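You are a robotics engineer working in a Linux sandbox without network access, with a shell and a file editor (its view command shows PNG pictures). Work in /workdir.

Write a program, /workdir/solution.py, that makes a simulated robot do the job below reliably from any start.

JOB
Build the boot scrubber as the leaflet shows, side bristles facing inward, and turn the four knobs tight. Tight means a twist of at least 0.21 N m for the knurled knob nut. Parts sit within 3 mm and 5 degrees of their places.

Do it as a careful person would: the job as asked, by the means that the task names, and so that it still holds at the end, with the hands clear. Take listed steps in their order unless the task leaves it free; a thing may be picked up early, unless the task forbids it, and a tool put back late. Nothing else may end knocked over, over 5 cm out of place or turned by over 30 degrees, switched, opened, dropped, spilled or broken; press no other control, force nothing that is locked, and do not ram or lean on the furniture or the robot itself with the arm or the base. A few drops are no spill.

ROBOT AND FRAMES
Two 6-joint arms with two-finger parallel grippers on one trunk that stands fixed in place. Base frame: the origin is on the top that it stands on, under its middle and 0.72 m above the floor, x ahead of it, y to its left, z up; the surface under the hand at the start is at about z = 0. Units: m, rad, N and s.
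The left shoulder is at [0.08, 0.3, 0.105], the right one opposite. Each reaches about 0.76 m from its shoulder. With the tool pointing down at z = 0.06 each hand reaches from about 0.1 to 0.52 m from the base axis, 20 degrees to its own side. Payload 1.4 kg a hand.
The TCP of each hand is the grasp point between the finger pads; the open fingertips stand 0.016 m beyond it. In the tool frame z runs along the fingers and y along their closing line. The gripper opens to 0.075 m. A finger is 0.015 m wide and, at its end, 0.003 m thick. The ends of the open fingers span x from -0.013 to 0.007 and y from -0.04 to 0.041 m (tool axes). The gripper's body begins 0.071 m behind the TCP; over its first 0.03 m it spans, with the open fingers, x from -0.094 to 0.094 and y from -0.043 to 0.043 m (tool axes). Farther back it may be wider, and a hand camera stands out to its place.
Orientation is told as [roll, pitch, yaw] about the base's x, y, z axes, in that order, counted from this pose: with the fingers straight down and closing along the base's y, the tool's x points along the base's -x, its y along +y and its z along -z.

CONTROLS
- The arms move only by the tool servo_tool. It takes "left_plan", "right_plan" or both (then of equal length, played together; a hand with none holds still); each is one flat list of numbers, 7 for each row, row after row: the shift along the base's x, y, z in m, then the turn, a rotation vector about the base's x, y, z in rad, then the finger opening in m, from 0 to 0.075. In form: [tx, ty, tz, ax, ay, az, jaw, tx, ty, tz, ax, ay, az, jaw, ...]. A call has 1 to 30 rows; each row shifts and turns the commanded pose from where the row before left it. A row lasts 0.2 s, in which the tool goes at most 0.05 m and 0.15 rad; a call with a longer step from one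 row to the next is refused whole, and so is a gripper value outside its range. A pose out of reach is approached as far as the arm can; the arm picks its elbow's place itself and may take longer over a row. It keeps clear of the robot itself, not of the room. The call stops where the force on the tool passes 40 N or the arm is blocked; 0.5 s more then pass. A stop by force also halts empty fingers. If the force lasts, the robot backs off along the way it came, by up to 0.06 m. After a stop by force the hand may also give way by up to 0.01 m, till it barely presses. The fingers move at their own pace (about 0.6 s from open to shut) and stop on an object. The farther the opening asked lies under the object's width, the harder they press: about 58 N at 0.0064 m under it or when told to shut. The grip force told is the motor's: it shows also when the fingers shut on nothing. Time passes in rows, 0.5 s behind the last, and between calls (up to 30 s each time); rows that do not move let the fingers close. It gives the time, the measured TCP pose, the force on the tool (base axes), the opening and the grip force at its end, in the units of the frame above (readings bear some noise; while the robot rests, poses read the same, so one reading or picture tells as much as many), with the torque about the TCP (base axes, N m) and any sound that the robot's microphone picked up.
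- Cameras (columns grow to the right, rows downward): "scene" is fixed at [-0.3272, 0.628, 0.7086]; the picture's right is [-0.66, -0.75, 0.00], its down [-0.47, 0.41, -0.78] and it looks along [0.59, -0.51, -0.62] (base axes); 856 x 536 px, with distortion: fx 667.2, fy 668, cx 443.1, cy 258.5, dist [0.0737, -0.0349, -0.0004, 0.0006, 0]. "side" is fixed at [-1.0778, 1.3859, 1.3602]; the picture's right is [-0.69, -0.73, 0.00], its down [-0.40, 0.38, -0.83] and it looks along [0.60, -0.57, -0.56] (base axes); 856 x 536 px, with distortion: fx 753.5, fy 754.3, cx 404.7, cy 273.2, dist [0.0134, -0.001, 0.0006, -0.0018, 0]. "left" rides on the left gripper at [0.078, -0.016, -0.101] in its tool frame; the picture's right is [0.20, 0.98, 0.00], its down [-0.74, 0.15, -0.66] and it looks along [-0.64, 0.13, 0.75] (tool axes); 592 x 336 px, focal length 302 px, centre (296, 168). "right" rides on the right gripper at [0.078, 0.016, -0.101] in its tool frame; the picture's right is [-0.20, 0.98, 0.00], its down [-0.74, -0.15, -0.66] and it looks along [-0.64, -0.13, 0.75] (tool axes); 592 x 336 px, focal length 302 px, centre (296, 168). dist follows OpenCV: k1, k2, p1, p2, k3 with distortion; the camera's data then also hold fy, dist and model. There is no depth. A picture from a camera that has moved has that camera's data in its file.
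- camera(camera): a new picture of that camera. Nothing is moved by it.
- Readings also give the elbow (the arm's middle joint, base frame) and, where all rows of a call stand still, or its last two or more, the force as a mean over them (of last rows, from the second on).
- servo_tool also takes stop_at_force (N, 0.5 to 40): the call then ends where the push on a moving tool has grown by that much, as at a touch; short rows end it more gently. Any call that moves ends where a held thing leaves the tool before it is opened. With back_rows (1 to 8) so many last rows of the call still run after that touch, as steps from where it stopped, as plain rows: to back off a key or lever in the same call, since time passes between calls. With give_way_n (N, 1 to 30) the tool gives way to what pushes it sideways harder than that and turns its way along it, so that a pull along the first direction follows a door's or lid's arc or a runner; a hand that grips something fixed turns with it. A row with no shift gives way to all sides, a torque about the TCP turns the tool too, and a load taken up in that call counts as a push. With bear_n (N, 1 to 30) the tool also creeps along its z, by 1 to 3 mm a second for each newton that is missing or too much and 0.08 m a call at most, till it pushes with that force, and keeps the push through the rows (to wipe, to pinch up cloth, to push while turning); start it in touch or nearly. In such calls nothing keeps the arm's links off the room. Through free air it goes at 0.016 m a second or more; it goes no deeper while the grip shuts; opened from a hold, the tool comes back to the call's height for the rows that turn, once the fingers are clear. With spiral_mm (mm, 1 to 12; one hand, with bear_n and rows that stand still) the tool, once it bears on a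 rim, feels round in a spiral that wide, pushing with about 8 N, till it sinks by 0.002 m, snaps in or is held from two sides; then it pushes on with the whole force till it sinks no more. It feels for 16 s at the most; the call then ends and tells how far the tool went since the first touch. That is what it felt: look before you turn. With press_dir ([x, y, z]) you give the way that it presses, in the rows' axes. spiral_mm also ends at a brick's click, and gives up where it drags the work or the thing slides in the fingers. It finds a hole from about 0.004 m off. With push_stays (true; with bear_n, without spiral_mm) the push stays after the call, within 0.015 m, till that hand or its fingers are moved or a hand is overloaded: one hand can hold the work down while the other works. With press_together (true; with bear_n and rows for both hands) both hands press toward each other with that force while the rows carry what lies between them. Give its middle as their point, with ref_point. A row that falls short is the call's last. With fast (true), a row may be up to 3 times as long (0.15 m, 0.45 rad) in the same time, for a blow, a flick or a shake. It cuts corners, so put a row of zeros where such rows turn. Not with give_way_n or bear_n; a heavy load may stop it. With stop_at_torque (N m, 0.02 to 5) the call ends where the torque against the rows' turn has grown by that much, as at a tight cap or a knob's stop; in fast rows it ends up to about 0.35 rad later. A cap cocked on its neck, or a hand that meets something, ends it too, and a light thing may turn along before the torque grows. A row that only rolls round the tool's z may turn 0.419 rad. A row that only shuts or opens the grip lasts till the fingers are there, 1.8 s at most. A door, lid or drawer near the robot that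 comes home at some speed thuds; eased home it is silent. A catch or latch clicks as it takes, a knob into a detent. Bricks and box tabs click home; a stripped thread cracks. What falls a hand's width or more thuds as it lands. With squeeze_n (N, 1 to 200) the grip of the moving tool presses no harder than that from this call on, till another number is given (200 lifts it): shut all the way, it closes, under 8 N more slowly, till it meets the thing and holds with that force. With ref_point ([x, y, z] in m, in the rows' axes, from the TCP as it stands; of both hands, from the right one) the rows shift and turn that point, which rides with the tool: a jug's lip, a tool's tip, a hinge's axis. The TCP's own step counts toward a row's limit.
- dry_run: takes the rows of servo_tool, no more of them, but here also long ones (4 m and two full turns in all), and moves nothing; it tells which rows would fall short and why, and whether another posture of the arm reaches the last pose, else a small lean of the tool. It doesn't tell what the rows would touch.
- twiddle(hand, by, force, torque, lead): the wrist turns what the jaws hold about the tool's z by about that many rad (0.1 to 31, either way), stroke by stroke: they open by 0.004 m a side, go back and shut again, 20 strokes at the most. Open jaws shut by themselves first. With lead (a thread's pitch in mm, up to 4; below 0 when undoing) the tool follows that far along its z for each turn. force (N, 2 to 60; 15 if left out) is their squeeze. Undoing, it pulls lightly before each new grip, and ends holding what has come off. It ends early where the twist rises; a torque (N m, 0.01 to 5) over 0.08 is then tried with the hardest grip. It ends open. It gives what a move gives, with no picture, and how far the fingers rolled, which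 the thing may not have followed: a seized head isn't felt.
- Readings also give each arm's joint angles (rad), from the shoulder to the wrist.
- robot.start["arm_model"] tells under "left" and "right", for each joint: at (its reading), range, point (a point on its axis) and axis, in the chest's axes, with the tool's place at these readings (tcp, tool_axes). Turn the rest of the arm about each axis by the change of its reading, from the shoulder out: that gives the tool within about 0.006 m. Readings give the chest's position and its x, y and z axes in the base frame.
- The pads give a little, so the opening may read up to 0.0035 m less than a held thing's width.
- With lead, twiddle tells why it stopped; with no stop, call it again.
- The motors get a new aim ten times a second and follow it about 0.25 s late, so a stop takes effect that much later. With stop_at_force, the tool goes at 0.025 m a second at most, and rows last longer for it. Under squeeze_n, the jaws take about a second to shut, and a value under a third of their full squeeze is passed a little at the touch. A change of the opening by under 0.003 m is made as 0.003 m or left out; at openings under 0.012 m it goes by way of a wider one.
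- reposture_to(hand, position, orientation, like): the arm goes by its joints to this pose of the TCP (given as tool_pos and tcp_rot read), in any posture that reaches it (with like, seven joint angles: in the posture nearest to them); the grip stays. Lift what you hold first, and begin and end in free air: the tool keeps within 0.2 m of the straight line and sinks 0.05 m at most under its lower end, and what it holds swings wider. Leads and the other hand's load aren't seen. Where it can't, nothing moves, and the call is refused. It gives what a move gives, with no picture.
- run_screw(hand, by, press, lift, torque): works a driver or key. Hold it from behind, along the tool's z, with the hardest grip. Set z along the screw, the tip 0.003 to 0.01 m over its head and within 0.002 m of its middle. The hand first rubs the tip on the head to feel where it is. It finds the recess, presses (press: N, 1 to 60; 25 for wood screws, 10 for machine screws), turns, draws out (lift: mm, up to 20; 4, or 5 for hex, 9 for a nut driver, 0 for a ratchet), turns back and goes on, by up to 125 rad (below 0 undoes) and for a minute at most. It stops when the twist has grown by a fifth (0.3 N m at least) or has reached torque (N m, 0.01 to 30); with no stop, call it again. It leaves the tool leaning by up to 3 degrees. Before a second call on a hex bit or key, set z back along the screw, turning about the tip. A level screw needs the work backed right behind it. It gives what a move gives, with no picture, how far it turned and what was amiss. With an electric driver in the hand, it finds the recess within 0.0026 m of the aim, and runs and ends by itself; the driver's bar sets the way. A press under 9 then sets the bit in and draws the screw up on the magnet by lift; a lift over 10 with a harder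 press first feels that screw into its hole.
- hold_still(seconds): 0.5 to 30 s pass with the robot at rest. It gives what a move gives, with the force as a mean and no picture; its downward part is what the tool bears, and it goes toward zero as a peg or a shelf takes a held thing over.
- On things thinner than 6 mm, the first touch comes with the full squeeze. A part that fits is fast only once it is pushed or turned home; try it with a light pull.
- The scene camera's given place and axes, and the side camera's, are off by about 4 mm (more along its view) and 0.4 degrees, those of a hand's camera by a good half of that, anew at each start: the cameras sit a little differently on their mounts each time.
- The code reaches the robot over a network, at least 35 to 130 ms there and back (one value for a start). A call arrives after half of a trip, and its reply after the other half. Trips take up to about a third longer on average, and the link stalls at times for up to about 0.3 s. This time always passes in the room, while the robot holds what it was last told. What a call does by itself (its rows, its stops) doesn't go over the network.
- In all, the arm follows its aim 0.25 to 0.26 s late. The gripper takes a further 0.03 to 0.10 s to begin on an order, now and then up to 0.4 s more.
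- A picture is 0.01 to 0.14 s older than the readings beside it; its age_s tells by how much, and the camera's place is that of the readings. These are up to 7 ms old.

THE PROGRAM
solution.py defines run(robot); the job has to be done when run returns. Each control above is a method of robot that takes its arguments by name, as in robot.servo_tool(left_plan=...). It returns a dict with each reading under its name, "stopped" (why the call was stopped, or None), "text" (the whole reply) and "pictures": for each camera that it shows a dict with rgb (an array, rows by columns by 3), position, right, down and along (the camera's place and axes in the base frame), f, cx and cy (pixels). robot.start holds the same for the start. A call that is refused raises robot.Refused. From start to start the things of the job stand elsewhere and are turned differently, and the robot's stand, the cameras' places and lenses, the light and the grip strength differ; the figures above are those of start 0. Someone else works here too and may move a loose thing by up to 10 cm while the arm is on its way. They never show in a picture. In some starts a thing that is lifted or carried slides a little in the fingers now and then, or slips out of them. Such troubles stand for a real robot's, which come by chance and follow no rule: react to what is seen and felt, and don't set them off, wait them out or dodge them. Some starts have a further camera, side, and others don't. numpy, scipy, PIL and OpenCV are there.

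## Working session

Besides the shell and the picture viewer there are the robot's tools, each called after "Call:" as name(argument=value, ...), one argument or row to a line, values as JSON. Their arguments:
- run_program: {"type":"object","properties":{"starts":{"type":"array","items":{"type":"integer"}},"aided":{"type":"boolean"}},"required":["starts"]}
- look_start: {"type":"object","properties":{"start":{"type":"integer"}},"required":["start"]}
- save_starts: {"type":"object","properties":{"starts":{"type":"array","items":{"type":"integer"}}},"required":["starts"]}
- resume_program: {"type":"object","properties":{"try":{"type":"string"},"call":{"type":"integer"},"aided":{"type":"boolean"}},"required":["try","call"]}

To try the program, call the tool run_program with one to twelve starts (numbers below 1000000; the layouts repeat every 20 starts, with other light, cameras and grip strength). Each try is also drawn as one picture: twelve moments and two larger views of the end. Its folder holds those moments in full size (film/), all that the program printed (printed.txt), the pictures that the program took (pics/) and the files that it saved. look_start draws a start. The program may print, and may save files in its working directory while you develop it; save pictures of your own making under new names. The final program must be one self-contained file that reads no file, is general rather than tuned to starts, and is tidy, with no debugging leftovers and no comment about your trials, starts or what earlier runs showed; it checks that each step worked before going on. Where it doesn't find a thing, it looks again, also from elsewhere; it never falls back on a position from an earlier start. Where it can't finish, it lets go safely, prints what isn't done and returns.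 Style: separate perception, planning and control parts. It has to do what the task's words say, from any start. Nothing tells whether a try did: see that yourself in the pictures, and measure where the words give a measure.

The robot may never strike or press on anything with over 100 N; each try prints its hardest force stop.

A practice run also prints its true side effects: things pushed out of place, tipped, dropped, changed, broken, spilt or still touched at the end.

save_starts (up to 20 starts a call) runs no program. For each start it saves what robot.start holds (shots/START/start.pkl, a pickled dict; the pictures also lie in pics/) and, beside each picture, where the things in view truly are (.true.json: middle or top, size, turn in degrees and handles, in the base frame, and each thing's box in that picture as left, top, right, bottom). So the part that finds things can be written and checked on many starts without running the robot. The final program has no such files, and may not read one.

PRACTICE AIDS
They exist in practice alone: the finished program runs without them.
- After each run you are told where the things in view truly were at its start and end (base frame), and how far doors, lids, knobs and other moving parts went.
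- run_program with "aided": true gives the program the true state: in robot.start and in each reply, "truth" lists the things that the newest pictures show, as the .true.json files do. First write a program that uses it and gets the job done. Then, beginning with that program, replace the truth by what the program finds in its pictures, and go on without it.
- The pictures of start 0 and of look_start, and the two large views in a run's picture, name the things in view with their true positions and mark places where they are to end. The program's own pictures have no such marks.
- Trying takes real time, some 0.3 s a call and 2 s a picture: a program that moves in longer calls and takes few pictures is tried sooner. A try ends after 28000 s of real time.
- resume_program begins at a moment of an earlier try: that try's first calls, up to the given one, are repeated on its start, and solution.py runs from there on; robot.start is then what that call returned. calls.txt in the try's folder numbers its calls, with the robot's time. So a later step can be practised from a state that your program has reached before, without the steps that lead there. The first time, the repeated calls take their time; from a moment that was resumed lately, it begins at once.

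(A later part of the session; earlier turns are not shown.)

```bash
cd /workdir; cat src/j_build.py | grep -v '#DBG$' | sed 's/#REL //' | sed -n 1,700p
```

```text
# =============================================================================
# Control: taking, fitting and turning parts
# =============================================================================

class Fitter:
    """The moves by which a hand takes a part, and fits it or sets it down."""

    GRIP = 50               # N
    CLEARANCE = 3.5 * MM    # under a part while it is lined up
    # Shifts to try (mm), along and across the camera's line of sight: to get a part on, and to free it where it catches.
    PECKS = [(0, 0), (0, 0), (1.2, 0), (-1.2, 0), (0, 1), (0, -1), (0, 0), (2.4, 0), (-2.4, 0), (3.6, 0), (-3.6, 0)]
    NUDGES = [(0, 0), (3, 0), (-3, 0), (0, 2.5), (0, -2.5), (5, 0), (-5, 0), (3, 3), (-3, -3), (3, -3), (-3, 3), (0, 0)]

    def __init__(self, scout):
        self.scout, self.scene = scout, scout.scene

    # ---- a part in the hand

    def pick(self, arm, part, grasp, stop):
        part.pose = stop.pose
        hold, planned = inverse(stop.pose) @ stop.tool, part.middle
        arm.jaw = min(grasp.width + 2 * TAKE_GAP, OPEN)
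        arm.travel(arm.reach.hover(stop.tool, 0.04, 0.07), self.scene.terrain())
        self.scout.check_around(arm, part, stop.tool[:3, 3])
        arm.go(drawn_back(part.pose @ hold, 0.024))
        self.scout.check_around(arm, part, (part.pose @ hold)[:3, 3])
        tool = part.pose @ hold
        if np.linalg.norm(part.middle - planned) > 0.012 or arm.calibration.solve(tool)[1] < 0:
            part.pose = settled(part.kind, part.pose)
            raise Setback(f"the {part.kind.name} has moved")
        arm.go(drawn_back(tool, 0.02), tool, step=0.012, touching=True)
        if gap(arm.pose, tool)[0] > 5 * MM:
            raise Setback(f"the fingers didn't get round the {part.kind.name}")
        short = from_twist(to_twist(inverse(arm.pose) @ tool) * [1, 0, 1, 0, 1, 0])     # the pads put the rest right
        arm.grip(0, squeeze_n=self.GRIP)
        arm.load, arm.held, arm.origin = part, short @ inverse(grasp.pose), arm.pose
        if part.kind in (SOLE, BLUE_SIDE) and abs(carry(part.pose, part.kind.shape.corners)[:, 2] - BOARD_TOP).min() < 4 * MM:
            self.scene.vacate(part.middle[:2])
        arm.go(arm.reach.hover(tool, 0.04, 0.06), step=0.02)
        if not grasp.width - 7 * MM < arm.opening < grasp.width + 4 * MM:
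            raise Setback(f"the {part.kind.name} isn't in the fingers as it should be")
        self.see_load(arm, arm.look(), 2.0)

    def see_load(self, arm, view, doubt=1.0):
        """Measures how the part lies in the fingers. `doubt` is about how many mm it may have shifted."""
        part, tool = arm.load, arm.pose
        turns = np.array([0.3, 0.5, 0.3] if part.kind.phases else [0.6, 1.8, 0.6])

        def sought(shifts, turns, tries):
            prior = spread_about(np.eye(4), arm.held, shifts * np.array([1, 0.6, 1]), turns)
            return locate(part.kind, tool @ arm.held, prior, [view], self.scene.bodies(part), tries)

        fit = sought(doubt, doubt * turns, 1)
        if fit.support < (0.75 if doubt >= 1 else 0.5):
            slipped = sought(3.5, (1.5, 4, 1.5), 25 if fit.support < 0.5 else 8)
            fit = slipped if slipped.support > fit.support + 0.1 else fit
        if fit.support < 0.35:
            raise Setback(f"the {part.kind.name} doesn't show in the fingers")
        part.pose, arm.held = fit.pose, inverse(tool) @ fit.pose
        view.riders.append(part.body)

    def measure(self, arm, doubt=1.0):
        """The motion from where the held part seems to be to where it is, and that true pose."""
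        view = arm.look()
        self.see_load(arm, view, doubt)
        correction = self.scout.base_in(arm, view, arm.load)
        if correction is None:
            raise Setback("the base isn't where it was")
        return correction, correction @ arm.load.pose

    def release(self, arm):
        part = arm.load
        part.pose = arm.pose @ arm.held
        arm.grip(KNOB_OPENING if part.kind is NUT else arm.opening + 2 * RELEASE_GAP + 1.5 * MM)
        arm.load = None
        return part

    def set_down(self, arm, stop, measure=True):
        arm.travel(arm.reach.hover(stop.tool, 0.04, 0.06), self.scene.terrain(arm.load))
        if measure:
            self.see_load(arm, arm.look())
        tool = stop.pose @ inverse(arm.held)
        arm.settle(shift(z=0.008) @ tool, step=0.02)
        arm.go(shift(z=-1 * MM) @ tool, step=0.004, touching=True)
        early = (arm.pose - tool)[2, 3]
        if early > 1.5 * MM:
            tool = shift(z=early) @ tool
            arm.go(tool, touching=True)
        part = self.release(arm)
        arm.go(drawn_back(tool, 0.02), arm.reach.hover(tool, 0.04, 0.06), step=0.02)
        if stop.topples or not self.scout.confirm(part, arm.look()):
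            self.scout.lose(part)
        part.pose = settled(part.kind, part.pose)

    def unload(self, arm):
        """Sets down what the hand holds, on the bare bench or else where it came from."""
        part = arm.load
        part.pose = arm.pose @ arm.held
        if arm.is_empty():
            arm.load = None
            self.scout.lose(part)
            return
        transfer = Transfer(part.kind, self.scene, self.scene.terrain(part))
        stop = transfer.nearest_stage(arm.reach, Grasp(inverse(arm.held), arm.opening))
        if np.isinf(stop.cost):
            stop = Stop(0, shift(z=2 * MM) @ arm.origin @ arm.held, arm.origin)
        self.set_down(arm, stop, measure=False)

    # ---- fitting

    def line_up(self, arm, target):
        """Brings the held part to a pose over the base, and gives the tool's pose for that."""
        kind = arm.load.kind
        tolerance = (0.6 if kind is NUT else 0.8 if kind is SPACER else 1.2) * MM
        for _ in range(3):
            correction, pose = self.measure(arm, 0.3)
            goal = inverse(correction) @ target @ inverse(arm.held)
            misses = carry(pose, kind.marks) - carry(target, kind.marks)
            if np.linalg.norm(misses[:, :2], axis=1).max() < tolerance and np.abs(misses[:, 2]).max() < 2.5 * MM:
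                break
            arm.settle(goal, step=0.02)
        return goal

    def offsets(self, arm, shifts):
        sight = arm.pose[:3, :3] @ arm.reach.mount[:3, 3]
        axes = rotation(UP * np.arctan2(sight[1], sight[0]))
        return [frame(axes[:, :2] @ offset * MM) for offset in shifts]

    def approach(self, arm, stop):
        """Brings the held part close over where it first meets the scrubber, and gives that pose of the part."""
        kind = arm.load.kind
        entry = shift(z=kind.entry - stop.pose[2, 3]) @ stop.pose
        heights = (0.012, 0.028) if len(kind.holes) else (0.04, 0.05)
        arm.travel(arm.reach.hover(entry @ inverse(arm.held), *heights), self.scene.terrain(arm.load))
        correction, _ = self.measure(arm)
        arm.settle(inverse(correction) @ shift(z=self.CLEARANCE) @ entry @ inverse(arm.held), step=0.02)
        return entry

    def enter(self, arm, stop):
        """Gets the held part started on its studs, and gives the tool's pose that would put it at the stop.

        A round part's distance from the camera is measured poorly. Where it comes to stand on
        the stud's top, the depth that it seems to have tells by how much.
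        """
        kind, entry, touches = arm.load.kind, self.approach(arm, stop), []
        depth, enough = (7 * MM, 1.5 * MM) if kind is NUT else (11 * MM, 5 * MM)
        for offset in self.offsets(arm, self.PECKS):
            top = np.clip(min(touches) + 0.2 * MM, -1.6 * MM, 1.6 * MM) if touches and kind.phases else 0
            error = 1.3 * top * unit(entry[:3, 3] - (arm.pose @ arm.reach.mount)[:3, 3])
            target = offset @ frame(error + self.CLEARANCE * UP) @ entry
            goal = self.line_up(arm, target)
            arm.go(shift(z=-self.CLEARANCE - depth) @ goal, step=0.004, touching=True)
            correction, pose = self.measure(arm)
            touches.append(kind.entry - carry(pose, kind.marks)[:, 2].max())
            if touches[-1] - top > enough and np.linalg.norm((pose - entry)[:2, 3]) < 5 * MM:
                if kind.phases:
                    arm.held = inverse(arm.pose) @ frame([*(entry - pose)[:2, 3], top]) @ arm.pose @ arm.held
                return inverse(correction) @ stop.pose @ inverse(arm.held)
            arm.go(shift(z=2 * MM) @ goal, step=0.008)
        raise Setback(f"the {kind.name} doesn't go on")

    def slide_on(self, arm, stop):
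        """Slides the held part down its studs, and rocks it free where it catches."""
        tool = self.enter(arm, stop)
        offsets = self.offsets(arm, self.NUDGES)

        def height():
            return (arm.pose - tool)[2, 3]

        while True:
            goal = max(height() - 0.03, -1.5 * MM)
            arm.go((offsets[0] if height() > 0.035 else blend(np.eye(4), offsets[0], 0.5)) @ shift(z=goal) @ tool, step=0.012, touching=True)
            cocking = goal < 0 and len(arm.load.kind.holes) > 1 and len(offsets) > 4
            if height() - goal > (7 if cocking else 11) * MM:
                offsets.pop(0)
                if not offsets:
                    raise Setback(f"the {arm.load.kind.name} sticks on its way down")
                arm.go(offsets[0] @ shift(z=height() + 8 * MM) @ tool, step=0.012, touching=True)
            elif goal < 0:
                return

    def lay_in(self, arm, stop):
        """Lays the held sole brush between its ribs, with a rub to either side in case an end rests on one."""
        above = shift(z=self.CLEARANCE) @ self.approach(arm, stop)
        tool = shift(z=(stop.pose - above)[2, 3]) @ self.line_up(arm, above)
        arm.go(*[frame(way * MM * stop.seat[:3, 0] - 3 * MM * UP) @ tool for way in (0, -3.5, 3.5, 0)], step=0.004, touching=True)

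    def start_knob(self, arm, stop):
        """Turns the held knob onto its thread till it holds against a pull."""
        for _ in range(3):
            free = self.enter(arm, stop)
            tool, _ = arm.swing(shift(z=-7 * MM) @ free, (free @ arm.held)[:3, 3], -FIRST_TURN, touching=True)
            arm.move(shift(z=13 * MM) @ tool, step=0.004, touching=True)
            if (arm.pose - free)[2, 3] < 0.5 * MM:
                arm.move(shift(z=4 * MM) @ tool, step=0.004, touching=True)
                return
            arm.go(arm.reach.hover(arm.pose, 0.008, 0.02), step=0.01)
        raise Setback("the knob doesn't take the thread")

    def fit(self, arm, stop):
        """Puts the held part on its seat. One that slips out right over it is looked for there, too."""
        kind = arm.load.kind
        try:
            (self.start_knob if kind is NUT else self.lay_in if kind is SOLE else self.slide_on)(arm, stop)
        except Setback as setback:
            if np.linalg.norm((arm.pose @ arm.held - stop.pose)[:2, 3]) > 6 * MM or not arm.is_empty():
                raise
            print(setback)
        part = self.release(arm)
        if kind is NUT:
            part.pose, part.fitted = frame([*stop.seat[:2, 3], NUT.entry - KNOB_LEAD_IN]), True
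            arm.go(arm.reach.hover(arm.pose, 0.015, 0.04), step=0.02)
        else:
            part.pose = shift(z=(stop.seat - stop.pose)[2, 3]) @ stop.pose
            arm.move(shift(z=0.02) @ arm.pose, step=0.012, touching=True)
            self.scout.inspect(part)


class Turner:
    """The moves by which a hand turns the knobs that are on their studs."""

    GRIP = 50               # N
    SNUG = 0.33             # N m at which a stroke stops
    TIGHT = 0.5             # N m as read: the 0.21 that is asked, the wrist's friction and a margin
    NOISE = 0.3             # N m by which a single reading may be off
    STIFFNESS = 9.0         # N m of the wrist for each rad that it is held back

    def __init__(self, scout):
        self.scout, self.scene = scout, scout.scene

    def see_knob(self, arm, knob):
        """Where the hand's camera has a knob on its stud, in terms of the arm's own poses."""
        view = arm.look()
        fit = locate(NUT, knob.pose, spread((2, 2, 2), (0.5, 0.5, 0)), [view], self.scene.bodies(knob))
        correction = self.scout.base_in(arm, view)
        if correction is None:
            raise Setback("the base isn't where it was")
        miss = (correction @ fit.pose - knob.pose)[:3, 3]
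        if fit.support < 0.4 or np.linalg.norm(miss[:2]) > 6 * MM:
            self.scout.lose(knob)
            raise Setback("the knob isn't on its stud")
        if miss[2] > 3 * MM:
            knob.pose = shift(z=miss[2]) @ knob.pose
        return (inverse(correction) @ knob.pose + fit.pose)[:3, 3] / 2

    def lean_on(self, arm, axis):
        """Turns the held knob on by small steps, and tells whether the twist has reached what makes it tight."""
        tool, lacking = arm.pose, self.TIGHT
        for _ in range(20):
            before, lacking = lacking, self.TIGHT - arm.twist(axis)
            if max(before, lacking) <= 0 or lacking < -self.NOISE:
                return True
            tool = turn_about(axis, -UP * (lacking / self.STIFFNESS + 1.5 * DEG if lacking > 0 else 0.5 * DEG)) @ tool
            if arm.move(tool, touching=True):
                break
        return False

    def screw(self, knob, most, pace):
        """Turns a knob clockwise, stroke by stroke, till it is tight but by `most` at the most. Gives the angle."""
        seat = frame([*knob.pose[:2, 3], NUT.seats[0][2, 3]])
        stroke = longest_stroke([arm.reach for arm in self.scout.arms], seat, self.scene.terrain(knob))
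        if stroke is None:
            raise Failure("a knob is out of reach")
        arm = self.scout.arm_of(stroke.reach)
        arm.jaw, total = KNOB_OPENING, 0.0
        arm.travel(arm.reach.hover(level(*knob.pose[:3, 3], stroke.first) @ stroke.grasp.pose, 0.018, 0.04), self.scene.terrain())
        for count in range(int(most / stroke.angle) + 6):
            if count % 4 == 0:
                axis = self.see_knob(arm, knob)
            tool = level(*axis, stroke.first) @ stroke.grasp.pose
            arm.settle(tool, step=0.015)
            arm.grip(0, squeeze_n=self.GRIP)
            if abs(arm.opening - stroke.grasp.width) > 4 * MM:
                arm.grip(KNOB_OPENING)
                raise Setback("the fingers didn't get hold of the knob")
            angle = min(stroke.angle, most - total)
            _, stop = arm.swing(tool, axis, -angle, -PITCH * angle / TURN, touching=True, pace=pace, stop_at_torque=self.SNUG)
            knob.tight = bool(stop) and knob.pose[2, 3] < seat[2, 3] + 4 * MM and self.lean_on(arm, axis)
            turned = (0.3 - heading(arm.pose @ inverse(tool))) % TURN - 0.3
            arm.grip(KNOB_OPENING)
            total, fall = total + turned, shift(z=-PITCH * turned / TURN)
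            axis, knob.pose = carry(fall, axis), fall @ knob.pose
            if knob.tight or total > most - 15 * DEG:
                arm.go(arm.reach.hover(arm.pose, 0.018, 0.04), step=0.02)
                return total
            arm.swing(level(*axis, stroke.first - turned) @ stroke.grasp.pose, axis, turned)
        raise Setback("the knob turns hard")


# =============================================================================
# Control: the job
# =============================================================================

class Builder:
    """Chooses step after step from what is known of the scene, and recovers from setbacks."""

    PATIENCE = 50           # steps without a further part on the scrubber; a setback counts threefold
    SLACK = 1.1 * MM        # left under each knob till all are on, since one that presses alone tips up the bar
    FIRST_ROUND = 200 * DEG     # the knobs are then tightened by turns, so that the bars stay level
    ROUND = 100 * DEG

    def __init__(self, robot):
        link = Link(robot)
        self.scout = Scout(link, [Arm(link, side) for side in ("left", "right")])
        self.scene, self.fitter, self.turner = self.scout.scene, Fitter(self.scout), Turner(self.scout)
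        self.setbacks = Counter()       # that each part, and each pair of reach and grasp, has led to

    def plan(self, kind):
        """A transfer of a part of a kind, and its first leg. Parts that lie in the way come first."""
        scene, reaches = self.scene, [arm.reach for arm in self.scout.arms]
        if scene.missing() and (self.scout.interest.max() > 0.5 or not scene.loose(kind)):
            self.scout.find_missing(2 if scene.loose(kind) else 3)
        loose = scene.loose(kind)
        if not loose:
            raise Failure(f"no further {kind.name} was found")
        for parts, lifted in [*[([part], [part]) for part in loose if scene.astray(part)], (loose, [])]:
            transfer = Transfer(kind, scene, scene.terrain(*lifted))
            choice = transfer.choose(reaches, parts, self.setbacks)
            if choice:
                return transfer, choice
        for part in loose:
            self.scout.lose(part)
        self.scout.interest += 0.5
        self.setbacks[kind] += 1
        raise (Setback if self.setbacks[kind] < 4 else Failure)(f"no way was found to take a {kind.name} to its seat")

    def advance(self, kind):
        """Takes a part of a kind, and fits it or sets it down where it can be taken better."""
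        transfer, (part, reach, grasp, stop) = self.plan(kind)
        arm = self.scout.arm_of(reach)
        try:
            self.fitter.pick(arm, part, grasp, stop)
            transfer.terrain = self.scene.terrain(part)
            stop = transfer.destination(reach, Grasp(inverse(arm.held), grasp.width, precise=grasp.precise))
            if np.isinf(stop.cost):
                raise Setback(f"the {kind.name} can't be brought anywhere as it is held")
            (self.fitter.set_down if stop.seat is None else self.fitter.fit)(arm, stop)
        except Setback:
            self.setbacks.update([part, (reach, grasp)])
            if self.setbacks[part] > 1 and arm.load is None and part in self.scene.loose(kind) and not self.scene.astray(part):
                self.scout.lose(part)
            raise

    def excess(self, knob):
        """The angle by which a knob can be turned before only its slack is left."""
        return (knob.pose[2, 3] - NUT.seats[0][2, 3] - self.SLACK) / PITCH * TURN

    def run_down(self, knob):
        self.turner.screw(knob, self.excess(knob), 1.0)

    def tighten(self, knob):
        """Gives a knob its share of a round. If that makes it tight, the others are tried again, lest they have come loose."""
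        turned = self.turner.screw(knob, max(self.excess(knob) + self.FIRST_ROUND, self.ROUND), 0.45)
        for other in self.scene.fitted(NUT):
            other.tight &= other is knob or not knob.tight or turned < 20 * DEG
        self.scene.parts.sort(key=lambda part: part is knob)

    def next_step(self):
        """What is to be done next, as a function with its argument; None when the job is done."""
        knobs = [knob for knob in self.scene.fitted(NUT) if not knob.tight]
        steps = [(self.run_down, knob) for knob in knobs if self.excess(knob) > 45 * DEG]
        steps += [(self.advance, kind) for kind in KINDS if self.scene.open_seats(kind)]
        return next(iter(steps + [(self.tighten, knob) for knob in knobs]), None)

    def free_hands(self):
        for arm in self.scout.arms:
            if arm.load:
                self.fitter.unload(arm)
            arm.rise(self.scene.terrain())

    def withdraw(self):
        self.free_hands()
        for arm in self.scout.arms:
            self.scout.park(arm)

    def persist(self, *actions):
        """Does some actions, from the first again after a setback."""
        for _ in range(4):
            try:
                for action in actions:
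                    action()
                return
            except Setback as setback:
                print(f"{setback}; trying again")
                last = setback
        raise Failure(last)

    def build(self):
        self.persist(self.scout.find_base)
        self.scout.find_missing(3)
        efforts = Counter()
        while step := self.next_step():
            stage = len(self.scene.fitted(*KINDS))
            efforts[stage] += 1
            if efforts[stage] > self.PATIENCE:
                raise Failure("trying again doesn't help")
            try:
                step[0](step[1])
            except Setback as setback:
                print(f"{setback}; trying again")
                efforts[stage] += 2
                self.persist(self.free_hands, self.scout.follow_base)

    def undone(self):
        """What is still to do, in words."""
        counts = {f"{kind.name} to fit": len(kind.seats) - len(self.scene.fitted(kind)) for kind in KINDS}
        counts["knob to turn tight"] = len(NUT.seats) - sum(knob.tight for knob in self.scene.fitted(NUT))
        return ", ".join(f"{count} x {task}" for task, count in counts.items() if count)


def run(robot):
    builder = Builder(robot)
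    try:
        builder.build()
        print("The boot scrubber is built, and its four knobs are tight.")
    except Exception as trouble:        # whatever it is, the hands are to end empty and clear
        print(f"Giving up: {trouble}. Not done: {builder.undone()}.")
    try:
        builder.persist(builder.withdraw)
    except Failure as failure:
        print(f"The hands couldn't be taken clear: {failure}.")
```

Call:
run_program(
  starts=[121,123,125,127,128,129,136,139,140,144,151,155],
)

```text
start 121: the program ran to its end; ended at 2053 s after 1175 calls; force stops 0; side effects: none; picture: runs/026_start121/film.png
truly, at the start (base frame, m): scrubber base middle [0.325, 0.058, 0.064], turned -90.0 degrees; red sole brush middle [0.28, 0.233, 0.029], turned -90.0 degrees; red sole brush middle [0.28, 0.301, 0.029], turned -90.0 degrees; red sole brush middle [0.28, 0.369, 0.029], turned -90.0 degrees; scraper bar middle [0.28, 0.434, 0.023], turned 0.0 degrees; scraper bar middle [0.28, 0.49, 0.023], turned 0.0 degrees; spacer sleeve middle [0.426, 0.47, 0.021], turned 81.0 degrees; spacer sleeve middle [0.475, 0.304, 0.021], turned 105.0 degrees; spacer sleeve middle [0.417, 0.325, 0.021], turned 88.0 degrees; spacer sleeve middle [0.462, 0.46, 0.021], turned 11.0 degrees; blue side brush middle [0.28, -0.124, 0.025], turned -90.0 degrees; blue side brush middle [0.28, -0.204, 0.025], turned 90.0 degrees; yellow side brush middle [0.28, -0.284, 0.025], turned -90.0 degrees; yellow side brush middle [0.317, -0.447, 0.021], turned -124.0 degrees; knurled knob nut middle [0.435, -0.15, 0.022], turned 15.0 degrees; knurled knob nut middle [0.445, -0.202, 0.022], turned -90.0 degrees
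truly, at the end (base frame, m): scrubber base middle [0.325, 0.058, 0.064], turned -90.0 degrees; red sole brush middle [0.324, 0.008, 0.03], turned -90.0 degrees; red sole brush middle [0.325, 0.059, 0.03], turned -90.0 degrees; red sole brush middle [0.324, 0.109, 0.03], turned -90.0 degrees; scraper bar middle [0.24, 0.058, 0.04], turned -90.0 degrees; scraper bar middle [0.409, 0.059, 0.04], turned -90.0 degrees; spacer sleeve middle [0.41, 0.158, 0.042], turned 52.0 degrees; spacer sleeve middle [0.409, -0.042, 0.042], turned 76.0 degrees; spacer sleeve middle [0.24, 0.158, 0.041], turned 28.0 degrees; spacer sleeve middle [0.24, -0.042, 0.042], turned 70.0 degrees; blue side brush middle [0.324, 0.144, 0.07], turned -90.0 degrees; blue side brush middle [0.324, -0.028, 0.07], turned 90.0 degrees; yellow side brush middle [0.325, 0.144, 0.101], turned -90.0 degrees; yellow side brush middle [0.324, -0.028, 0.102], turned 90.0 degrees; knurled knob nut middle [0.24, 0.158, 0.13], turned -131.0 degrees; knurled knob nut middle [0.41, -0.042, 0.131], turned -42.0 degrees
the red sole brush isn't down on its seat; trying again
The boot scrubber is built, and its four knobs are tight.

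start 123: the program ran to its end; ended at 1905 s after 1111 calls; force stops 0; side effects: none; picture: runs/026_start123/film.png
truly, at the start (base frame, m): scrubber base middle [0.325, 0.058, 0.064], turned -90.0 degrees; red sole brush middle [0.28, 0.233, 0.029], turned -90.0 degrees; red sole brush middle [0.28, 0.301, 0.029], turned -90.0 degrees; red sole brush middle [0.28, 0.369, 0.029], turned -90.0 degrees; scraper bar middle [0.28, 0.434, 0.023], turned 0.0 degrees; scraper bar middle [0.28, 0.49, 0.023], turned 0.0 degrees; spacer sleeve middle [0.411, 0.313, 0.021], turned 9.0 degrees; spacer sleeve middle [0.462, 0.486, 0.021], turned -3.0 degrees; spacer sleeve middle [0.485, 0.338, 0.021], turned 168.0 degrees; spacer sleeve middle [0.416, 0.253, 0.021], turned -20.0 degrees; blue side brush middle [0.28, -0.124, 0.025], turned -90.0 degrees; blue side brush middle [0.28, -0.204, 0.025], turned 90.0 degrees; yellow side brush middle [0.28, -0.284, 0.025], turned -90.0 degrees; yellow side brush middle [0.28, -0.364, 0.025], turned 90.0 degrees; knurled knob nut middle [0.452, -0.104, 0.022], turned 147.0 degrees; knurled knob nut middle [0.445, -0.202, 0.022], turned -90.0 degrees
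truly, at the end (base frame, m): scrubber base middle [0.325, 0.058, 0.064], turned -90.0 degrees; red sole brush middle [0.325, 0.108, 0.03], turned -90.0 degrees; red sole brush middle [0.325, 0.058, 0.03], turned -90.0 degrees; red sole brush middle [0.325, 0.008, 0.03], turned -90.0 degrees; scraper bar middle [0.239, 0.059, 0.04], turned -90.0 degrees; scraper bar middle [0.409, 0.058, 0.04], turned -90.0 degrees; spacer sleeve middle [0.24, 0.159, 0.042], turned 9.0 degrees; spacer sleeve middle [0.41, 0.158, 0.042], turned -78.0 degrees; spacer sleeve middle [0.41, -0.043, 0.042], turned 151.0 degrees; spacer sleeve middle [0.24, -0.042, 0.042], turned 57.0 degrees; blue side brush middle [0.325, 0.145, 0.07], turned -90.0 degrees; blue side brush middle [0.324, -0.028, 0.07], turned 90.0 degrees; yellow side brush middle [0.325, 0.144, 0.102], turned -90.0 degrees; yellow side brush middle [0.325, -0.029, 0.101], turned 90.0 degrees; knurled knob nut middle [0.41, 0.158, 0.131], turned 15.0 degrees; knurled knob nut middle [0.24, 0.158, 0.131], turned -61.0 degrees
The boot scrubber is built, and its four knobs are tight.

start 125: the program ran to its end; ended at 2074 s after 1322 calls; force stops 0; side effects: none; picture: runs/026_start125/film.png
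truly, at the start (base frame, m): scrubber base middle [0.325, 0.058, 0.064], turned -90.0 degrees; red sole brush middle [0.28, 0.233, 0.029], turned -90.0 degrees; red sole brush middle [0.28, 0.301, 0.029], turned -90.0 degrees; red sole brush middle [0.28, 0.369, 0.029], turned -90.0 degrees; scraper bar middle [0.28, 0.434, 0.023], turned 0.0 degrees; scraper bar middle [0.28, 0.49, 0.023], turned 0.0 degrees; spacer sleeve middle [0.419, 0.266, 0.021], turned 1.0 degrees; spacer sleeve middle [0.445, 0.303, 0.021], turned -90.0 degrees; spacer sleeve middle [0.47, 0.484, 0.021], turned -43.0 degrees; spacer sleeve middle [0.45, 0.405, 0.021], turned 129.0 degrees; blue side brush middle [0.28, -0.124, 0.025], turned -90.0 degrees; blue side brush middle [0.258, -0.199, 0.025], turned -95.0 degrees; yellow side brush middle [0.28, -0.284, 0.025], turned -90.0 degrees; yellow side brush middle [0.37, -0.432, 0.023], turned -3.0 degrees; knurled knob nut middle [0.445, -0.132, 0.022], turned -90.0 degrees; knurled knob nut middle [0.44, -0.191, 0.022], turned 176.0 degrees
truly, at the end (base frame, m): scrubber base middle [0.325, 0.058, 0.064], turned -90.0 degrees; red sole brush middle [0.326, 0.109, 0.03], turned -90.0 degrees; red sole brush middle [0.325, 0.058, 0.03], turned -90.0 degrees; red sole brush middle [0.324, 0.007, 0.03], turned -90.0 degrees; scraper bar middle [0.24, 0.058, 0.04], turned -90.0 degrees; scraper bar middle [0.409, 0.058, 0.04], turned -90.0 degrees; spacer sleeve middle [0.239, -0.042, 0.042], turned 91.0 degrees; spacer sleeve middle [0.411, 0.158, 0.042], turned -71.0 degrees; spacer sleeve middle [0.409, -0.042, 0.042], turned 18.0 degrees; spacer sleeve middle [0.24, 0.158, 0.042], turned 39.0 degrees; blue side brush middle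 [0.325, 0.144, 0.07], turned -90.0 degrees; blue side brush middle [0.324, -0.028, 0.069], turned 90.0 degrees; yellow side brush middle [0.326, 0.144, 0.102], turned -90.0 degrees; yellow side brush middle [0.324, -0.028, 0.101], turned 90.0 degrees; knurled knob nut middle [0.41, 0.158, 0.131], turned -45.0 degrees; knurled knob nut middle [0.24, -0.042, 0.13], turned 95.0 degrees
The boot scrubber is built, and its four knobs are tight.

start 127: the program ran to its end; ended at 1954 s after 1104 calls; force stops 0; side effects: none; picture: runs/026_start127/film.png
truly, at the start (base frame, m): scrubber base middle [0.325, 0.058, 0.064], turned -90.0 degrees; red sole brush middle [0.263, 0.229, 0.029], turned -90.0 degrees; red sole brush middle [0.263, 0.297, 0.029], turned -90.0 degrees; red sole brush middle [0.263, 0.365, 0.029], turned -90.0 degrees; scraper bar middle [0.263, 0.43, 0.023], turned 0.0 degrees; scraper bar middle [0.263, 0.486, 0.023], turned 0.0 degrees; spacer sleeve middle [0.456, 0.301, 0.021], turned 104.0 degrees; spacer sleeve middle [0.456, 0.383, 0.021], turned 69.0 degrees; spacer sleeve middle [0.426, 0.535, 0.009], turned -2.0 degrees; spacer sleeve middle [0.393, 0.362, 0.021], turned -79.0 degrees; blue side brush middle [0.263, -0.128, 0.025], turned -90.0 degrees; blue side brush middle [0.263, -0.208, 0.025], turned 90.0 degrees; yellow side brush middle [0.262, -0.288, 0.025], turned -90.0 degrees; yellow side brush middle [0.262, -0.368, 0.025], turned 90.0 degrees; knurled knob nut middle [0.428, -0.136, 0.022], turned -90.0 degrees; knurled knob nut middle [0.428, -0.206, 0.022], turned -90.0 degrees
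truly, at the end (base frame, m): scrubber base middle [0.325, 0.058, 0.064], turned -90.0 degrees; red sole brush middle [0.325, 0.108, 0.03], turned -90.0 degrees; red sole brush middle [0.325, 0.057, 0.03], turned -90.0 degrees; red sole brush middle [0.325, 0.007, 0.03], turned -90.0 degrees; scraper bar middle [0.24, 0.058, 0.04], turned -90.0 degrees; scraper bar middle [0.41, 0.058, 0.04], turned -91.0 degrees; spacer sleeve middle [0.24, -0.042, 0.042], turned -165.0 degrees; spacer sleeve middle [0.41, 0.158, 0.042], turned 9.0 degrees; spacer sleeve middle [0.41, -0.042, 0.042], turned -178.0 degrees; spacer sleeve middle [0.24, 0.158, 0.042], turned -140.0 degrees; blue side brush middle [0.325, 0.144, 0.07], turned -90.0 degrees; blue side brush middle [0.324, -0.028, 0.069], turned 90.0 degrees; yellow side brush middle [0.325, 0.144, 0.102], turned -90.0 degrees; yellow side brush middle [0.325, -0.028, 0.101], turned 90.0 degrees; knurled knob nut middle [0.41, -0.042, 0.13], turned -64.0 degrees; knurled knob nut middle [0.24, -0.042, 0.13], turned -170.0 degrees
not where it was seen: knob; trying again
The boot scrubber is built, and its four knobs are tight.

start 128: the program ran to its end; ended at 1956 s after 1110 calls; force stops 0; side effects: none; picture: runs/026_start128/film.png
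truly, at the start (base frame, m): scrubber base middle [0.325, 0.058, 0.064], turned -90.0 degrees; red sole brush middle [0.28, 0.233, 0.029], turned -90.0 degrees; red sole brush middle [0.28, 0.301, 0.029], turned -90.0 degrees; red sole brush middle [0.28, 0.369, 0.029], turned -90.0 degrees; scraper bar middle [0.28, 0.434, 0.023], turned 0.0 degrees; scraper bar middle [0.181, 0.505, 0.023], turned 167.0 degrees; spacer sleeve middle [0.479, 0.445, 0.021], turned 49.0 degrees; spacer sleeve middle [0.489, 0.395, 0.021], turned 77.0 degrees; spacer sleeve middle [0.483, 0.316, 0.021], turned 1.0 degrees; spacer sleeve middle [0.517, 0.513, 0.009], turned 103.0 degrees; blue side brush middle [0.28, -0.124, 0.025], turned -90.0 degrees; blue side brush middle [0.28, -0.204, 0.025], turned 90.0 degrees; yellow side brush middle [0.28, -0.284, 0.025], turned -90.0 degrees; yellow side brush middle [0.261, -0.433, 0.023], turned -29.0 degrees; knurled knob nut middle [0.445, -0.132, 0.022], turned -90.0 degrees; knurled knob nut middle [0.445, -0.202, 0.022], turned -90.0 degrees
truly, at the end (base frame, m): scrubber base middle [0.325, 0.058, 0.064], turned -90.0 degrees; red sole brush middle [0.325, 0.109, 0.03], turned -90.0 degrees; red sole brush middle [0.325, 0.058, 0.03], turned -90.0 degrees; red sole brush middle [0.325, 0.007, 0.03], turned -90.0 degrees; scraper bar middle [0.409, 0.059, 0.04], turned -90.0 degrees; scraper bar middle [0.24, 0.059, 0.04], turned 90.0 degrees; spacer sleeve middle [0.24, 0.159, 0.042], turned 20.0 degrees; spacer sleeve middle [0.41, 0.158, 0.042], turned 49.0 degrees; spacer sleeve middle [0.239, -0.042, 0.042], turned 64.0 degrees; spacer sleeve middle [0.41, -0.042, 0.041], turned -97.0 degrees; blue side brush middle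 [0.325, 0.145, 0.07], turned -90.0 degrees; blue side brush middle [0.324, -0.028, 0.069], turned 90.0 degrees; yellow side brush middle [0.324, 0.144, 0.102], turned -90.0 degrees; yellow side brush middle [0.325, -0.028, 0.101], turned 90.0 degrees; knurled knob nut middle [0.24, 0.158, 0.131], turned -49.0 degrees; knurled knob nut middle [0.24, -0.042, 0.131], turned -107.0 degrees
The boot scrubber is built, and its four knobs are tight.

start 129: the program ran to its end; ended at 2008 s after 1113 calls; force stops 0; side effects: none; picture: runs/026_start129/film.png
truly, at the start (base frame, m): scrubber base middle [0.325, 0.058, 0.064], turned -90.0 degrees; red sole brush middle [0.28, 0.233, 0.029], turned -90.0 degrees; red sole brush middle [0.28, 0.301, 0.029], turned -90.0 degrees; red sole brush middle [0.235, 0.367, 0.029], turned 85.0 degrees; scraper bar middle [0.28, 0.434, 0.023], turned 0.0 degrees; scraper bar middle [0.261, 0.524, 0.022], turned -27.0 degrees; spacer sleeve middle [0.484, 0.41, 0.021], turned 11.0 degrees; spacer sleeve middle [0.43, 0.253, 0.021], turned -134.0 degrees; spacer sleeve middle [0.487, 0.467, 0.021], turned -59.0 degrees; spacer sleeve middle [0.38, 0.371, 0.021], turned -128.0 degrees; blue side brush middle [0.28, -0.124, 0.025], turned -90.0 degrees; blue side brush middle [0.28, -0.204, 0.025], turned 90.0 degrees; yellow side brush middle [0.28, -0.284, 0.025], turned -90.0 degrees; yellow side brush middle [0.289, -0.443, 0.022], turned -155.0 degrees; knurled knob nut middle [0.445, -0.132, 0.022], turned -90.0 degrees; knurled knob nut middle [0.445, -0.202, 0.022], turned -90.0 degrees
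truly, at the end (base frame, m): scrubber base middle [0.325, 0.058, 0.064], turned -90.0 degrees; red sole brush middle [0.325, 0.108, 0.03], turned -90.0 degrees; red sole brush middle [0.325, 0.008, 0.03], turned -90.0 degrees; red sole brush middle [0.325, 0.057, 0.03], turned 90.0 degrees; scraper bar middle [0.24, 0.059, 0.04], turned -90.0 degrees; scraper bar middle [0.41, 0.058, 0.04], turned -90.0 degrees; spacer sleeve middle [0.41, 0.158, 0.042], turned -94.0 degrees; spacer sleeve middle [0.24, -0.042, 0.041], turned -63.0 degrees; spacer sleeve middle [0.41, -0.042, 0.042], turned -111.0 degrees; spacer sleeve middle [0.24, 0.158, 0.042], turned 114.0 degrees; blue side brush middle [0.325, 0.144, 0.07], turned -90.0 degrees; blue side brush middle [0.324, -0.028, 0.069], turned 90.0 degrees; yellow side brush middle [0.324, 0.145, 0.102], turned -90.0 degrees; yellow side brush middle [0.325, -0.028, 0.101], turned 90.0 degrees; knurled knob nut middle [0.41, 0.158, 0.131], turned 141.0 degrees; knurled knob nut middle [0.24, 0.158, 0.131], turned -137.0 degrees
the fingers didn't get round the yellow side brush; trying again
The boot scrubber is built, and its four knobs are tight.

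start 136: the program ran to its end; ended at 1960 s after 1109 calls; force stops 0; side effects: none; picture: runs/026_start136/film.png
truly, at the start (base frame, m): scrubber base middle [0.375, 0.058, 0.064], turned -90.0 degrees; red sole brush middle [0.33, 0.233, 0.029], turned -90.0 degrees; red sole brush middle [0.33, 0.301, 0.029], turned -90.0 degrees; red sole brush middle [0.33, 0.369, 0.029], turned -90.0 degrees; scraper bar middle [0.33, 0.434, 0.023], turned 0.0 degrees; scraper bar middle [0.33, 0.49, 0.023], turned 0.0 degrees; spacer sleeve middle [0.495, 0.243, 0.021], turned -90.0 degrees; spacer sleeve middle [0.526, 0.465, 0.021], turned -115.0 degrees; spacer sleeve middle [0.469, 0.323, 0.021], turned 144.0 degrees; spacer sleeve middle [0.533, 0.315, 0.021], turned -2.0 degrees; blue side brush middle [0.33, -0.124, 0.025], turned -90.0 degrees; blue side brush middle [0.33, -0.204, 0.025], turned 90.0 degrees; yellow side brush middle [0.33, -0.284, 0.025], turned -90.0 degrees; yellow side brush middle [0.33, -0.364, 0.025], turned 90.0 degrees; knurled knob nut middle [0.487, -0.106, 0.022], turned -54.0 degrees; knurled knob nut middle [0.494, -0.18, 0.022], turned -75.0 degrees
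truly, at the end (base frame, m): scrubber base middle [0.375, 0.058, 0.064], turned -90.0 degrees; red sole brush middle [0.375, 0.058, 0.03], turned -90.0 degrees; red sole brush middle [0.375, 0.108, 0.03], turned -90.0 degrees; red sole brush middle [0.375, 0.007, 0.03], turned -90.0 degrees; scraper bar middle [0.289, 0.059, 0.04], turned -90.0 degrees; scraper bar middle [0.459, 0.059, 0.04], turned -90.0 degrees; spacer sleeve middle [0.46, 0.158, 0.042], turned -136.0 degrees; spacer sleeve middle [0.29, -0.043, 0.042], turned -144.0 degrees; spacer sleeve middle [0.29, 0.158, 0.042], turned 129.0 degrees; spacer sleeve middle [0.459, -0.042, 0.042], turned 1.0 degrees; blue side brush middle [0.374, 0.144, 0.07], turned -90.0 degrees; blue side brush middle [0.374, -0.028, 0.07], turned 90.0 degrees; yellow side brush middle [0.375, 0.145, 0.102], turned -90.0 degrees; yellow side brush middle [0.376, -0.028, 0.102], turned 90.0 degrees; knurled knob nut middle [0.46, 0.158, 0.131], turned 96.0 degrees; knurled knob nut middle [0.29, 0.158, 0.131], turned -46.0 degrees
the blue side brush sticks on its way down; trying again
The boot scrubber is built, and its four knobs are tight.

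start 139: the program ran to its end; ended at 2011 s after 1152 calls; force stops 0; side effects: none; picture: runs/026_start139/film.png
truly, at the start (base frame, m): scrubber base middle [0.325, 0.058, 0.064], turned -90.0 degrees; red sole brush middle [0.28, 0.233, 0.029], turned -90.0 degrees; red sole brush middle [0.28, 0.301, 0.029], turned -90.0 degrees; red sole brush middle [0.28, 0.369, 0.029], turned -90.0 degrees; scraper bar middle [0.28, 0.434, 0.023], turned 0.0 degrees; scraper bar middle [0.321, 0.502, 0.023], turned 16.0 degrees; spacer sleeve middle [0.464, 0.316, 0.021], turned 86.0 degrees; spacer sleeve middle [0.473, 0.413, 0.021], turned 106.0 degrees; spacer sleeve middle [0.425, 0.271, 0.021], turned -135.0 degrees; spacer sleeve middle [0.468, 0.515, 0.021], turned 71.0 degrees; blue side brush middle [0.28, -0.124, 0.025], turned -90.0 degrees; blue side brush middle [0.28, -0.204, 0.025], turned 90.0 degrees; yellow side brush middle [0.28, -0.284, 0.025], turned -90.0 degrees; yellow side brush middle [0.44, -0.435, 0.016], turned 85.0 degrees; knurled knob nut middle [0.445, -0.132, 0.022], turned -90.0 degrees; knurled knob nut middle [0.445, -0.202, 0.022], turned -90.0 degrees
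truly, at the end (base frame, m): scrubber base middle [0.325, 0.058, 0.064], turned -90.0 degrees; red sole brush middle [0.325, 0.108, 0.03], turned -90.0 degrees; red sole brush middle [0.326, 0.057, 0.03], turned -90.0 degrees; red sole brush middle [0.325, 0.007, 0.03], turned -90.0 degrees; scraper bar middle [0.41, 0.058, 0.04], turned -90.0 degrees; scraper bar middle [0.24, 0.057, 0.04], turned -90.0 degrees; spacer sleeve middle [0.41, 0.158, 0.042], turned 47.0 degrees; spacer sleeve middle [0.24, 0.158, 0.042], turned 150.0 degrees; spacer sleeve middle [0.24, -0.042, 0.041], turned -21.0 degrees; blue side brush middle [0.325, 0.143, 0.07], turned -90.0 degrees; blue side brush middle [0.325, -0.029, 0.069], turned 90.0 degrees; yellow side brush middle [0.325, 0.144, 0.102], turned -90.0 degrees; yellow side brush middle [0.324, -0.029, 0.101], turned 90.0 degrees; knurled knob nut middle [0.41, 0.158, 0.131], turned 153.0 degrees; knurled knob nut middle [0.24, 0.158, 0.13], turned 138.0 degrees; knurled knob nut middle [0.24, -0.042, 0.13], turned -37.0 degrees
The boot scrubber is built, and its four knobs are tight.

start 140: the program ran to its end; ended at 2029 s after 1127 calls; force stops 0; side effects: none; picture: runs/026_start140/film.png
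truly, at the start (base frame, m): scrubber base middle [0.325, 0.058, 0.064], turned -90.0 degrees; red sole brush middle [0.28, 0.233, 0.029], turned -90.0 degrees; red sole brush middle [0.28, 0.301, 0.029], turned -90.0 degrees; red sole brush middle [0.28, 0.369, 0.029], turned -90.0 degrees; scraper bar middle [0.28, 0.434, 0.023], turned 0.0 degrees; scraper bar middle [0.28, 0.49, 0.023], turned 0.0 degrees; spacer sleeve middle [0.509, 0.372, 0.009], turned 93.0 degrees; spacer sleeve middle [0.507, 0.333, 0.009], turned -98.0 degrees; spacer sleeve middle [0.416, 0.376, 0.021], turned 26.0 degrees; spacer sleeve middle [0.457, 0.503, 0.021], turned -119.0 degrees; blue side brush middle [0.28, -0.124, 0.025], turned -90.0 degrees; blue side brush middle [0.28, -0.204, 0.025], turned 90.0 degrees; yellow side brush middle [0.28, -0.284, 0.025], turned -90.0 degrees; yellow side brush middle [0.28, -0.364, 0.025], turned 90.0 degrees; knurled knob nut middle [0.445, -0.132, 0.022], turned -90.0 degrees; knurled knob nut middle [0.445, -0.202, 0.022], turned -90.0 degrees
truly, at the end (base frame, m): scrubber base middle [0.325, 0.058, 0.064], turned -90.0 degrees; red sole brush middle [0.325, 0.108, 0.03], turned -90.0 degrees; red sole brush middle [0.324, 0.008, 0.03], turned -90.0 degrees; red sole brush middle [0.325, 0.059, 0.03], turned -90.0 degrees; scraper bar middle [0.41, 0.059, 0.04], turned -90.0 degrees; scraper bar middle [0.239, 0.058, 0.04], turned -90.0 degrees; spacer sleeve middle [0.24, -0.042, 0.042], turned -125.0 degrees; spacer sleeve middle [0.409, -0.041, 0.041], turned 51.0 degrees; spacer sleeve middle [0.24, 0.159, 0.042], turned -63.0 degrees; spacer sleeve middle [0.41, 0.158, 0.042], turned 46.0 degrees; blue side brush middle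 [0.326, 0.145, 0.07], turned -90.0 degrees; blue side brush middle [0.324, -0.028, 0.069], turned 90.0 degrees; yellow side brush middle [0.325, 0.145, 0.102], turned -90.0 degrees; yellow side brush middle [0.325, -0.028, 0.101], turned 90.0 degrees; knurled knob nut middle [0.24, 0.158, 0.131], turned -65.0 degrees; knurled knob nut middle [0.24, -0.042, 0.131], turned -93.0 degrees
not where it was seen: red sole brush; trying again
the base isn't where it was; trying again
The boot scrubber is built, and its four knobs are tight.

start 144: the program ran to its end; ended at 1975 s after 1107 calls; force stops 0; side effects: none; picture: runs/026_start144/film.png
truly, at the start (base frame, m): scrubber base middle [0.325, 0.058, 0.064], turned -90.0 degrees; red sole brush middle [0.28, 0.233, 0.029], turned -90.0 degrees; red sole brush middle [0.28, 0.301, 0.029], turned -90.0 degrees; red sole brush middle [0.28, 0.369, 0.029], turned -90.0 degrees; scraper bar middle [0.28, 0.434, 0.023], turned 0.0 degrees; scraper bar middle [0.189, 0.526, 0.022], turned 162.0 degrees; spacer sleeve middle [0.487, 0.302, 0.021], turned 155.0 degrees; spacer sleeve middle [0.338, 0.512, 0.021], turned 159.0 degrees; spacer sleeve middle [0.437, 0.471, 0.021], turned 135.0 degrees; spacer sleeve middle [0.511, 0.477, 0.009], turned -88.0 degrees; blue side brush middle [0.28, -0.124, 0.025], turned -90.0 degrees; blue side brush middle [0.28, -0.204, 0.025], turned 90.0 degrees; yellow side brush middle [0.28, -0.284, 0.025], turned -90.0 degrees; yellow side brush middle [0.212, -0.472, 0.016], turned -85.0 degrees; knurled knob nut middle [0.43, -0.152, 0.022], turned 166.0 degrees; knurled knob nut middle [0.445, -0.202, 0.022], turned -90.0 degrees
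truly, at the end (base frame, m): scrubber base middle [0.325, 0.058, 0.064], turned -90.0 degrees; red sole brush middle [0.325, 0.108, 0.03], turned -90.0 degrees; red sole brush middle [0.326, 0.058, 0.03], turned -90.0 degrees; red sole brush middle [0.325, 0.008, 0.03], turned -90.0 degrees; scraper bar middle [0.24, 0.058, 0.04], turned -90.0 degrees; scraper bar middle [0.41, 0.059, 0.04], turned 90.0 degrees; spacer sleeve middle [0.24, -0.042, 0.042], turned -130.0 degrees; spacer sleeve middle [0.24, 0.158, 0.042], turned 114.0 degrees; spacer sleeve middle [0.41, 0.158, 0.042], turned 68.0 degrees; spacer sleeve middle [0.41, -0.043, 0.042], turned 22.0 degrees; blue side brush middle [0.325, 0.145, 0.07], turned -90.0 degrees; blue side brush middle [0.324, -0.028, 0.07], turned 90.0 degrees; yellow side brush middle [0.325, -0.029, 0.101], turned 90.0 degrees; yellow side brush middle [0.326, 0.145, 0.102], turned -90.0 degrees; knurled knob nut middle [0.41, 0.158, 0.131], turned 126.0 degrees; knurled knob nut middle [0.24, 0.158, 0.131], turned -100.0 degrees
the right arm was stopped: stopped in row 18 (right hand): the held thing left the tool; the commanded pose is now the measured one; trying again
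The boot scrubber is built, and its four knobs are tight.

start 151: the program ran to its end; ended at 2017 s after 1131 calls; force stops 0; side effects: none; picture: runs/026_start151/film.png
truly, at the start (base frame, m): scrubber base middle [0.325, 0.058, 0.064], turned -90.0 degrees; red sole brush middle [0.28, 0.233, 0.029], turned -90.0 degrees; red sole brush middle [0.28, 0.301, 0.029], turned -90.0 degrees; red sole brush middle [0.28, 0.369, 0.029], turned -90.0 degrees; scraper bar middle [0.28, 0.434, 0.023], turned 0.0 degrees; scraper bar middle [0.28, 0.49, 0.023], turned 0.0 degrees; spacer sleeve middle [0.441, 0.324, 0.021], turned -124.0 degrees; spacer sleeve middle [0.486, 0.395, 0.021], turned 33.0 degrees; spacer sleeve middle [0.44, 0.466, 0.021], turned 74.0 degrees; spacer sleeve middle [0.478, 0.504, 0.021], turned 31.0 degrees; blue side brush middle [0.28, -0.124, 0.025], turned -90.0 degrees; blue side brush middle [0.28, -0.204, 0.025], turned 90.0 degrees; yellow side brush middle [0.28, -0.284, 0.025], turned -90.0 degrees; yellow side brush middle [0.258, -0.398, 0.025], turned 110.0 degrees; knurled knob nut middle [0.445, -0.132, 0.022], turned -90.0 degrees; knurled knob nut middle [0.445, -0.202, 0.022], turned -90.0 degrees
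truly, at the end (base frame, m): scrubber base middle [0.325, 0.058, 0.064], turned -90.0 degrees; red sole brush middle [0.326, 0.108, 0.03], turned -90.0 degrees; red sole brush middle [0.325, 0.058, 0.03], turned -90.0 degrees; red sole brush middle [0.325, 0.008, 0.03], turned -90.0 degrees; scraper bar middle [0.239, 0.059, 0.04], turned -90.0 degrees; scraper bar middle [0.409, 0.058, 0.04], turned -90.0 degrees; spacer sleeve middle [0.24, 0.159, 0.042], turned -169.0 degrees; spacer sleeve middle [0.239, -0.042, 0.042], turned 6.0 degrees; spacer sleeve middle [0.41, 0.159, 0.042], turned -32.0 degrees; spacer sleeve middle [0.409, -0.042, 0.041], turned 86.0 degrees; blue side brush middle [0.324, 0.145, 0.07], turned -90.0 degrees; blue side brush middle [0.324, -0.028, 0.069], turned 90.0 degrees; yellow side brush middle [0.326, 0.145, 0.102], turned -90.0 degrees; yellow side brush middle [0.326, -0.027, 0.101], turned 90.0 degrees; knurled knob nut middle [0.24, 0.158, 0.131], turned -70.0 degrees; knurled knob nut middle [0.41, -0.042, 0.13], turned 179.0 degrees
The boot scrubber is built, and its four knobs are tight.

start 155: the program ran to its end; ended at 2488 s after 1394 calls; force stops 0; side effects: none; picture: runs/026_start155/film.png
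truly, at the start (base frame, m): scrubber base middle [0.325, 0.058, 0.064], turned -90.0 degrees; red sole brush middle [0.268, 0.228, 0.029], turned -89.0 degrees; red sole brush middle [0.268, 0.296, 0.029], turned -89.0 degrees; red sole brush middle [0.267, 0.364, 0.029], turned -89.0 degrees; scraper bar middle [0.266, 0.429, 0.023], turned 1.0 degrees; scraper bar middle [0.217, 0.548, 0.007], turned 2.0 degrees; spacer sleeve middle [0.425, 0.26, 0.021], turned 160.0 degrees; spacer sleeve middle [0.505, 0.462, 0.009], turned -90.0 degrees; spacer sleeve middle [0.413, 0.333, 0.021], turned -94.0 degrees; spacer sleeve middle [0.435, 0.51, 0.021], turned -169.0 degrees; blue side brush middle [0.272, -0.129, 0.025], turned -89.0 degrees; blue side brush middle [0.273, -0.209, 0.025], turned 91.0 degrees; yellow side brush middle [0.274, -0.289, 0.025], turned -89.0 degrees; yellow side brush middle [0.216, -0.454, 0.019], turned -77.0 degrees; knurled knob nut middle [0.434, -0.109, 0.022], turned 10.0 degrees; knurled knob nut middle [0.438, -0.205, 0.022], turned -89.0 degrees
truly, at the end (base frame, m): scrubber base middle [0.325, 0.058, 0.064], turned -90.0 degrees; red sole brush middle [0.325, 0.108, 0.03], turned -90.0 degrees; red sole brush middle [0.325, 0.059, 0.03], turned -90.0 degrees; red sole brush middle [0.325, 0.008, 0.03], turned -90.0 degrees; scraper bar middle [0.24, 0.057, 0.04], turned -90.0 degrees; scraper bar middle [0.41, 0.058, 0.04], turned -90.0 degrees; spacer sleeve middle [0.41, 0.158, 0.042], turned 105.0 degrees; spacer sleeve middle [0.41, -0.042, 0.042], turned 157.0 degrees; spacer sleeve middle [0.24, 0.158, 0.042], turned -153.0 degrees; spacer sleeve middle [0.24, -0.042, 0.041], turned 143.0 degrees; blue side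 brush middle [0.324, 0.144, 0.07], turned -90.0 degrees; blue side brush middle [0.324, -0.028, 0.069], turned 90.0 degrees; yellow side brush middle [0.325, 0.144, 0.102], turned -90.0 degrees; yellow side brush middle [0.324, -0.029, 0.101], turned 90.0 degrees; knurled knob nut middle [0.41, 0.158, 0.131], turned -178.0 degrees; knurled knob nut middle [0.24, 0.158, 0.13], turned -170.0 degrees
not where it was seen: scraper bar; trying again
not where it was seen: scraper bar; trying again
no way was found to take a scraper bar to its seat; trying again
no way was found to take a scraper bar to its seat; trying again
not where it was seen: scraper bar; trying again
no way was found to take a scraper bar to its seat; trying again
The boot scrubber is built, and its four knobs are tight.
```

```bash
cd /workdir; ls runs/026_start121 runs/026_start155; tail -25 runs/026_start155/calls.txt | cut -c1-260; grep -il "crack\|thud" runs/026_*/*.txt
```

```text
runs/026_start121:
calls.txt
film
film.png
pics
printed.txt
solution.py

runs/026_start155:
calls.txt
film
film.png
pics
printed.txt
solution.py
1370 2448.1 s servo_tool
1371 2449.3 s servo_tool
1372 2450.5 s servo_tool
1373 2454.7 s servo_tool
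1374 2457.5 s servo_tool
1375 2457.6 s camera
1376 2458.8 s servo_tool
1377 2459.6 s servo_tool
1378 2460.9 s servo_tool
1379 2462.0 s servo_tool
1380 2463.0 s servo_tool
1381 2463.9 s servo_tool
1382 2465.1 s servo_tool
1383 2466.5 s servo_tool
1384 2468.8 s servo_tool
1385 2474.7 s servo_tool
1386 2474.8 s camera
1387 2476.1 s servo_tool
1388 2477.3 s servo_tool
1389 2478.4 s servo_tool
1390 2479.5 s servo_tool
1391 2480.5 s servo_tool
1392 2481.7 s servo_tool
1393 2482.7 s servo_tool
1394 2487.9 s servo_tool
```

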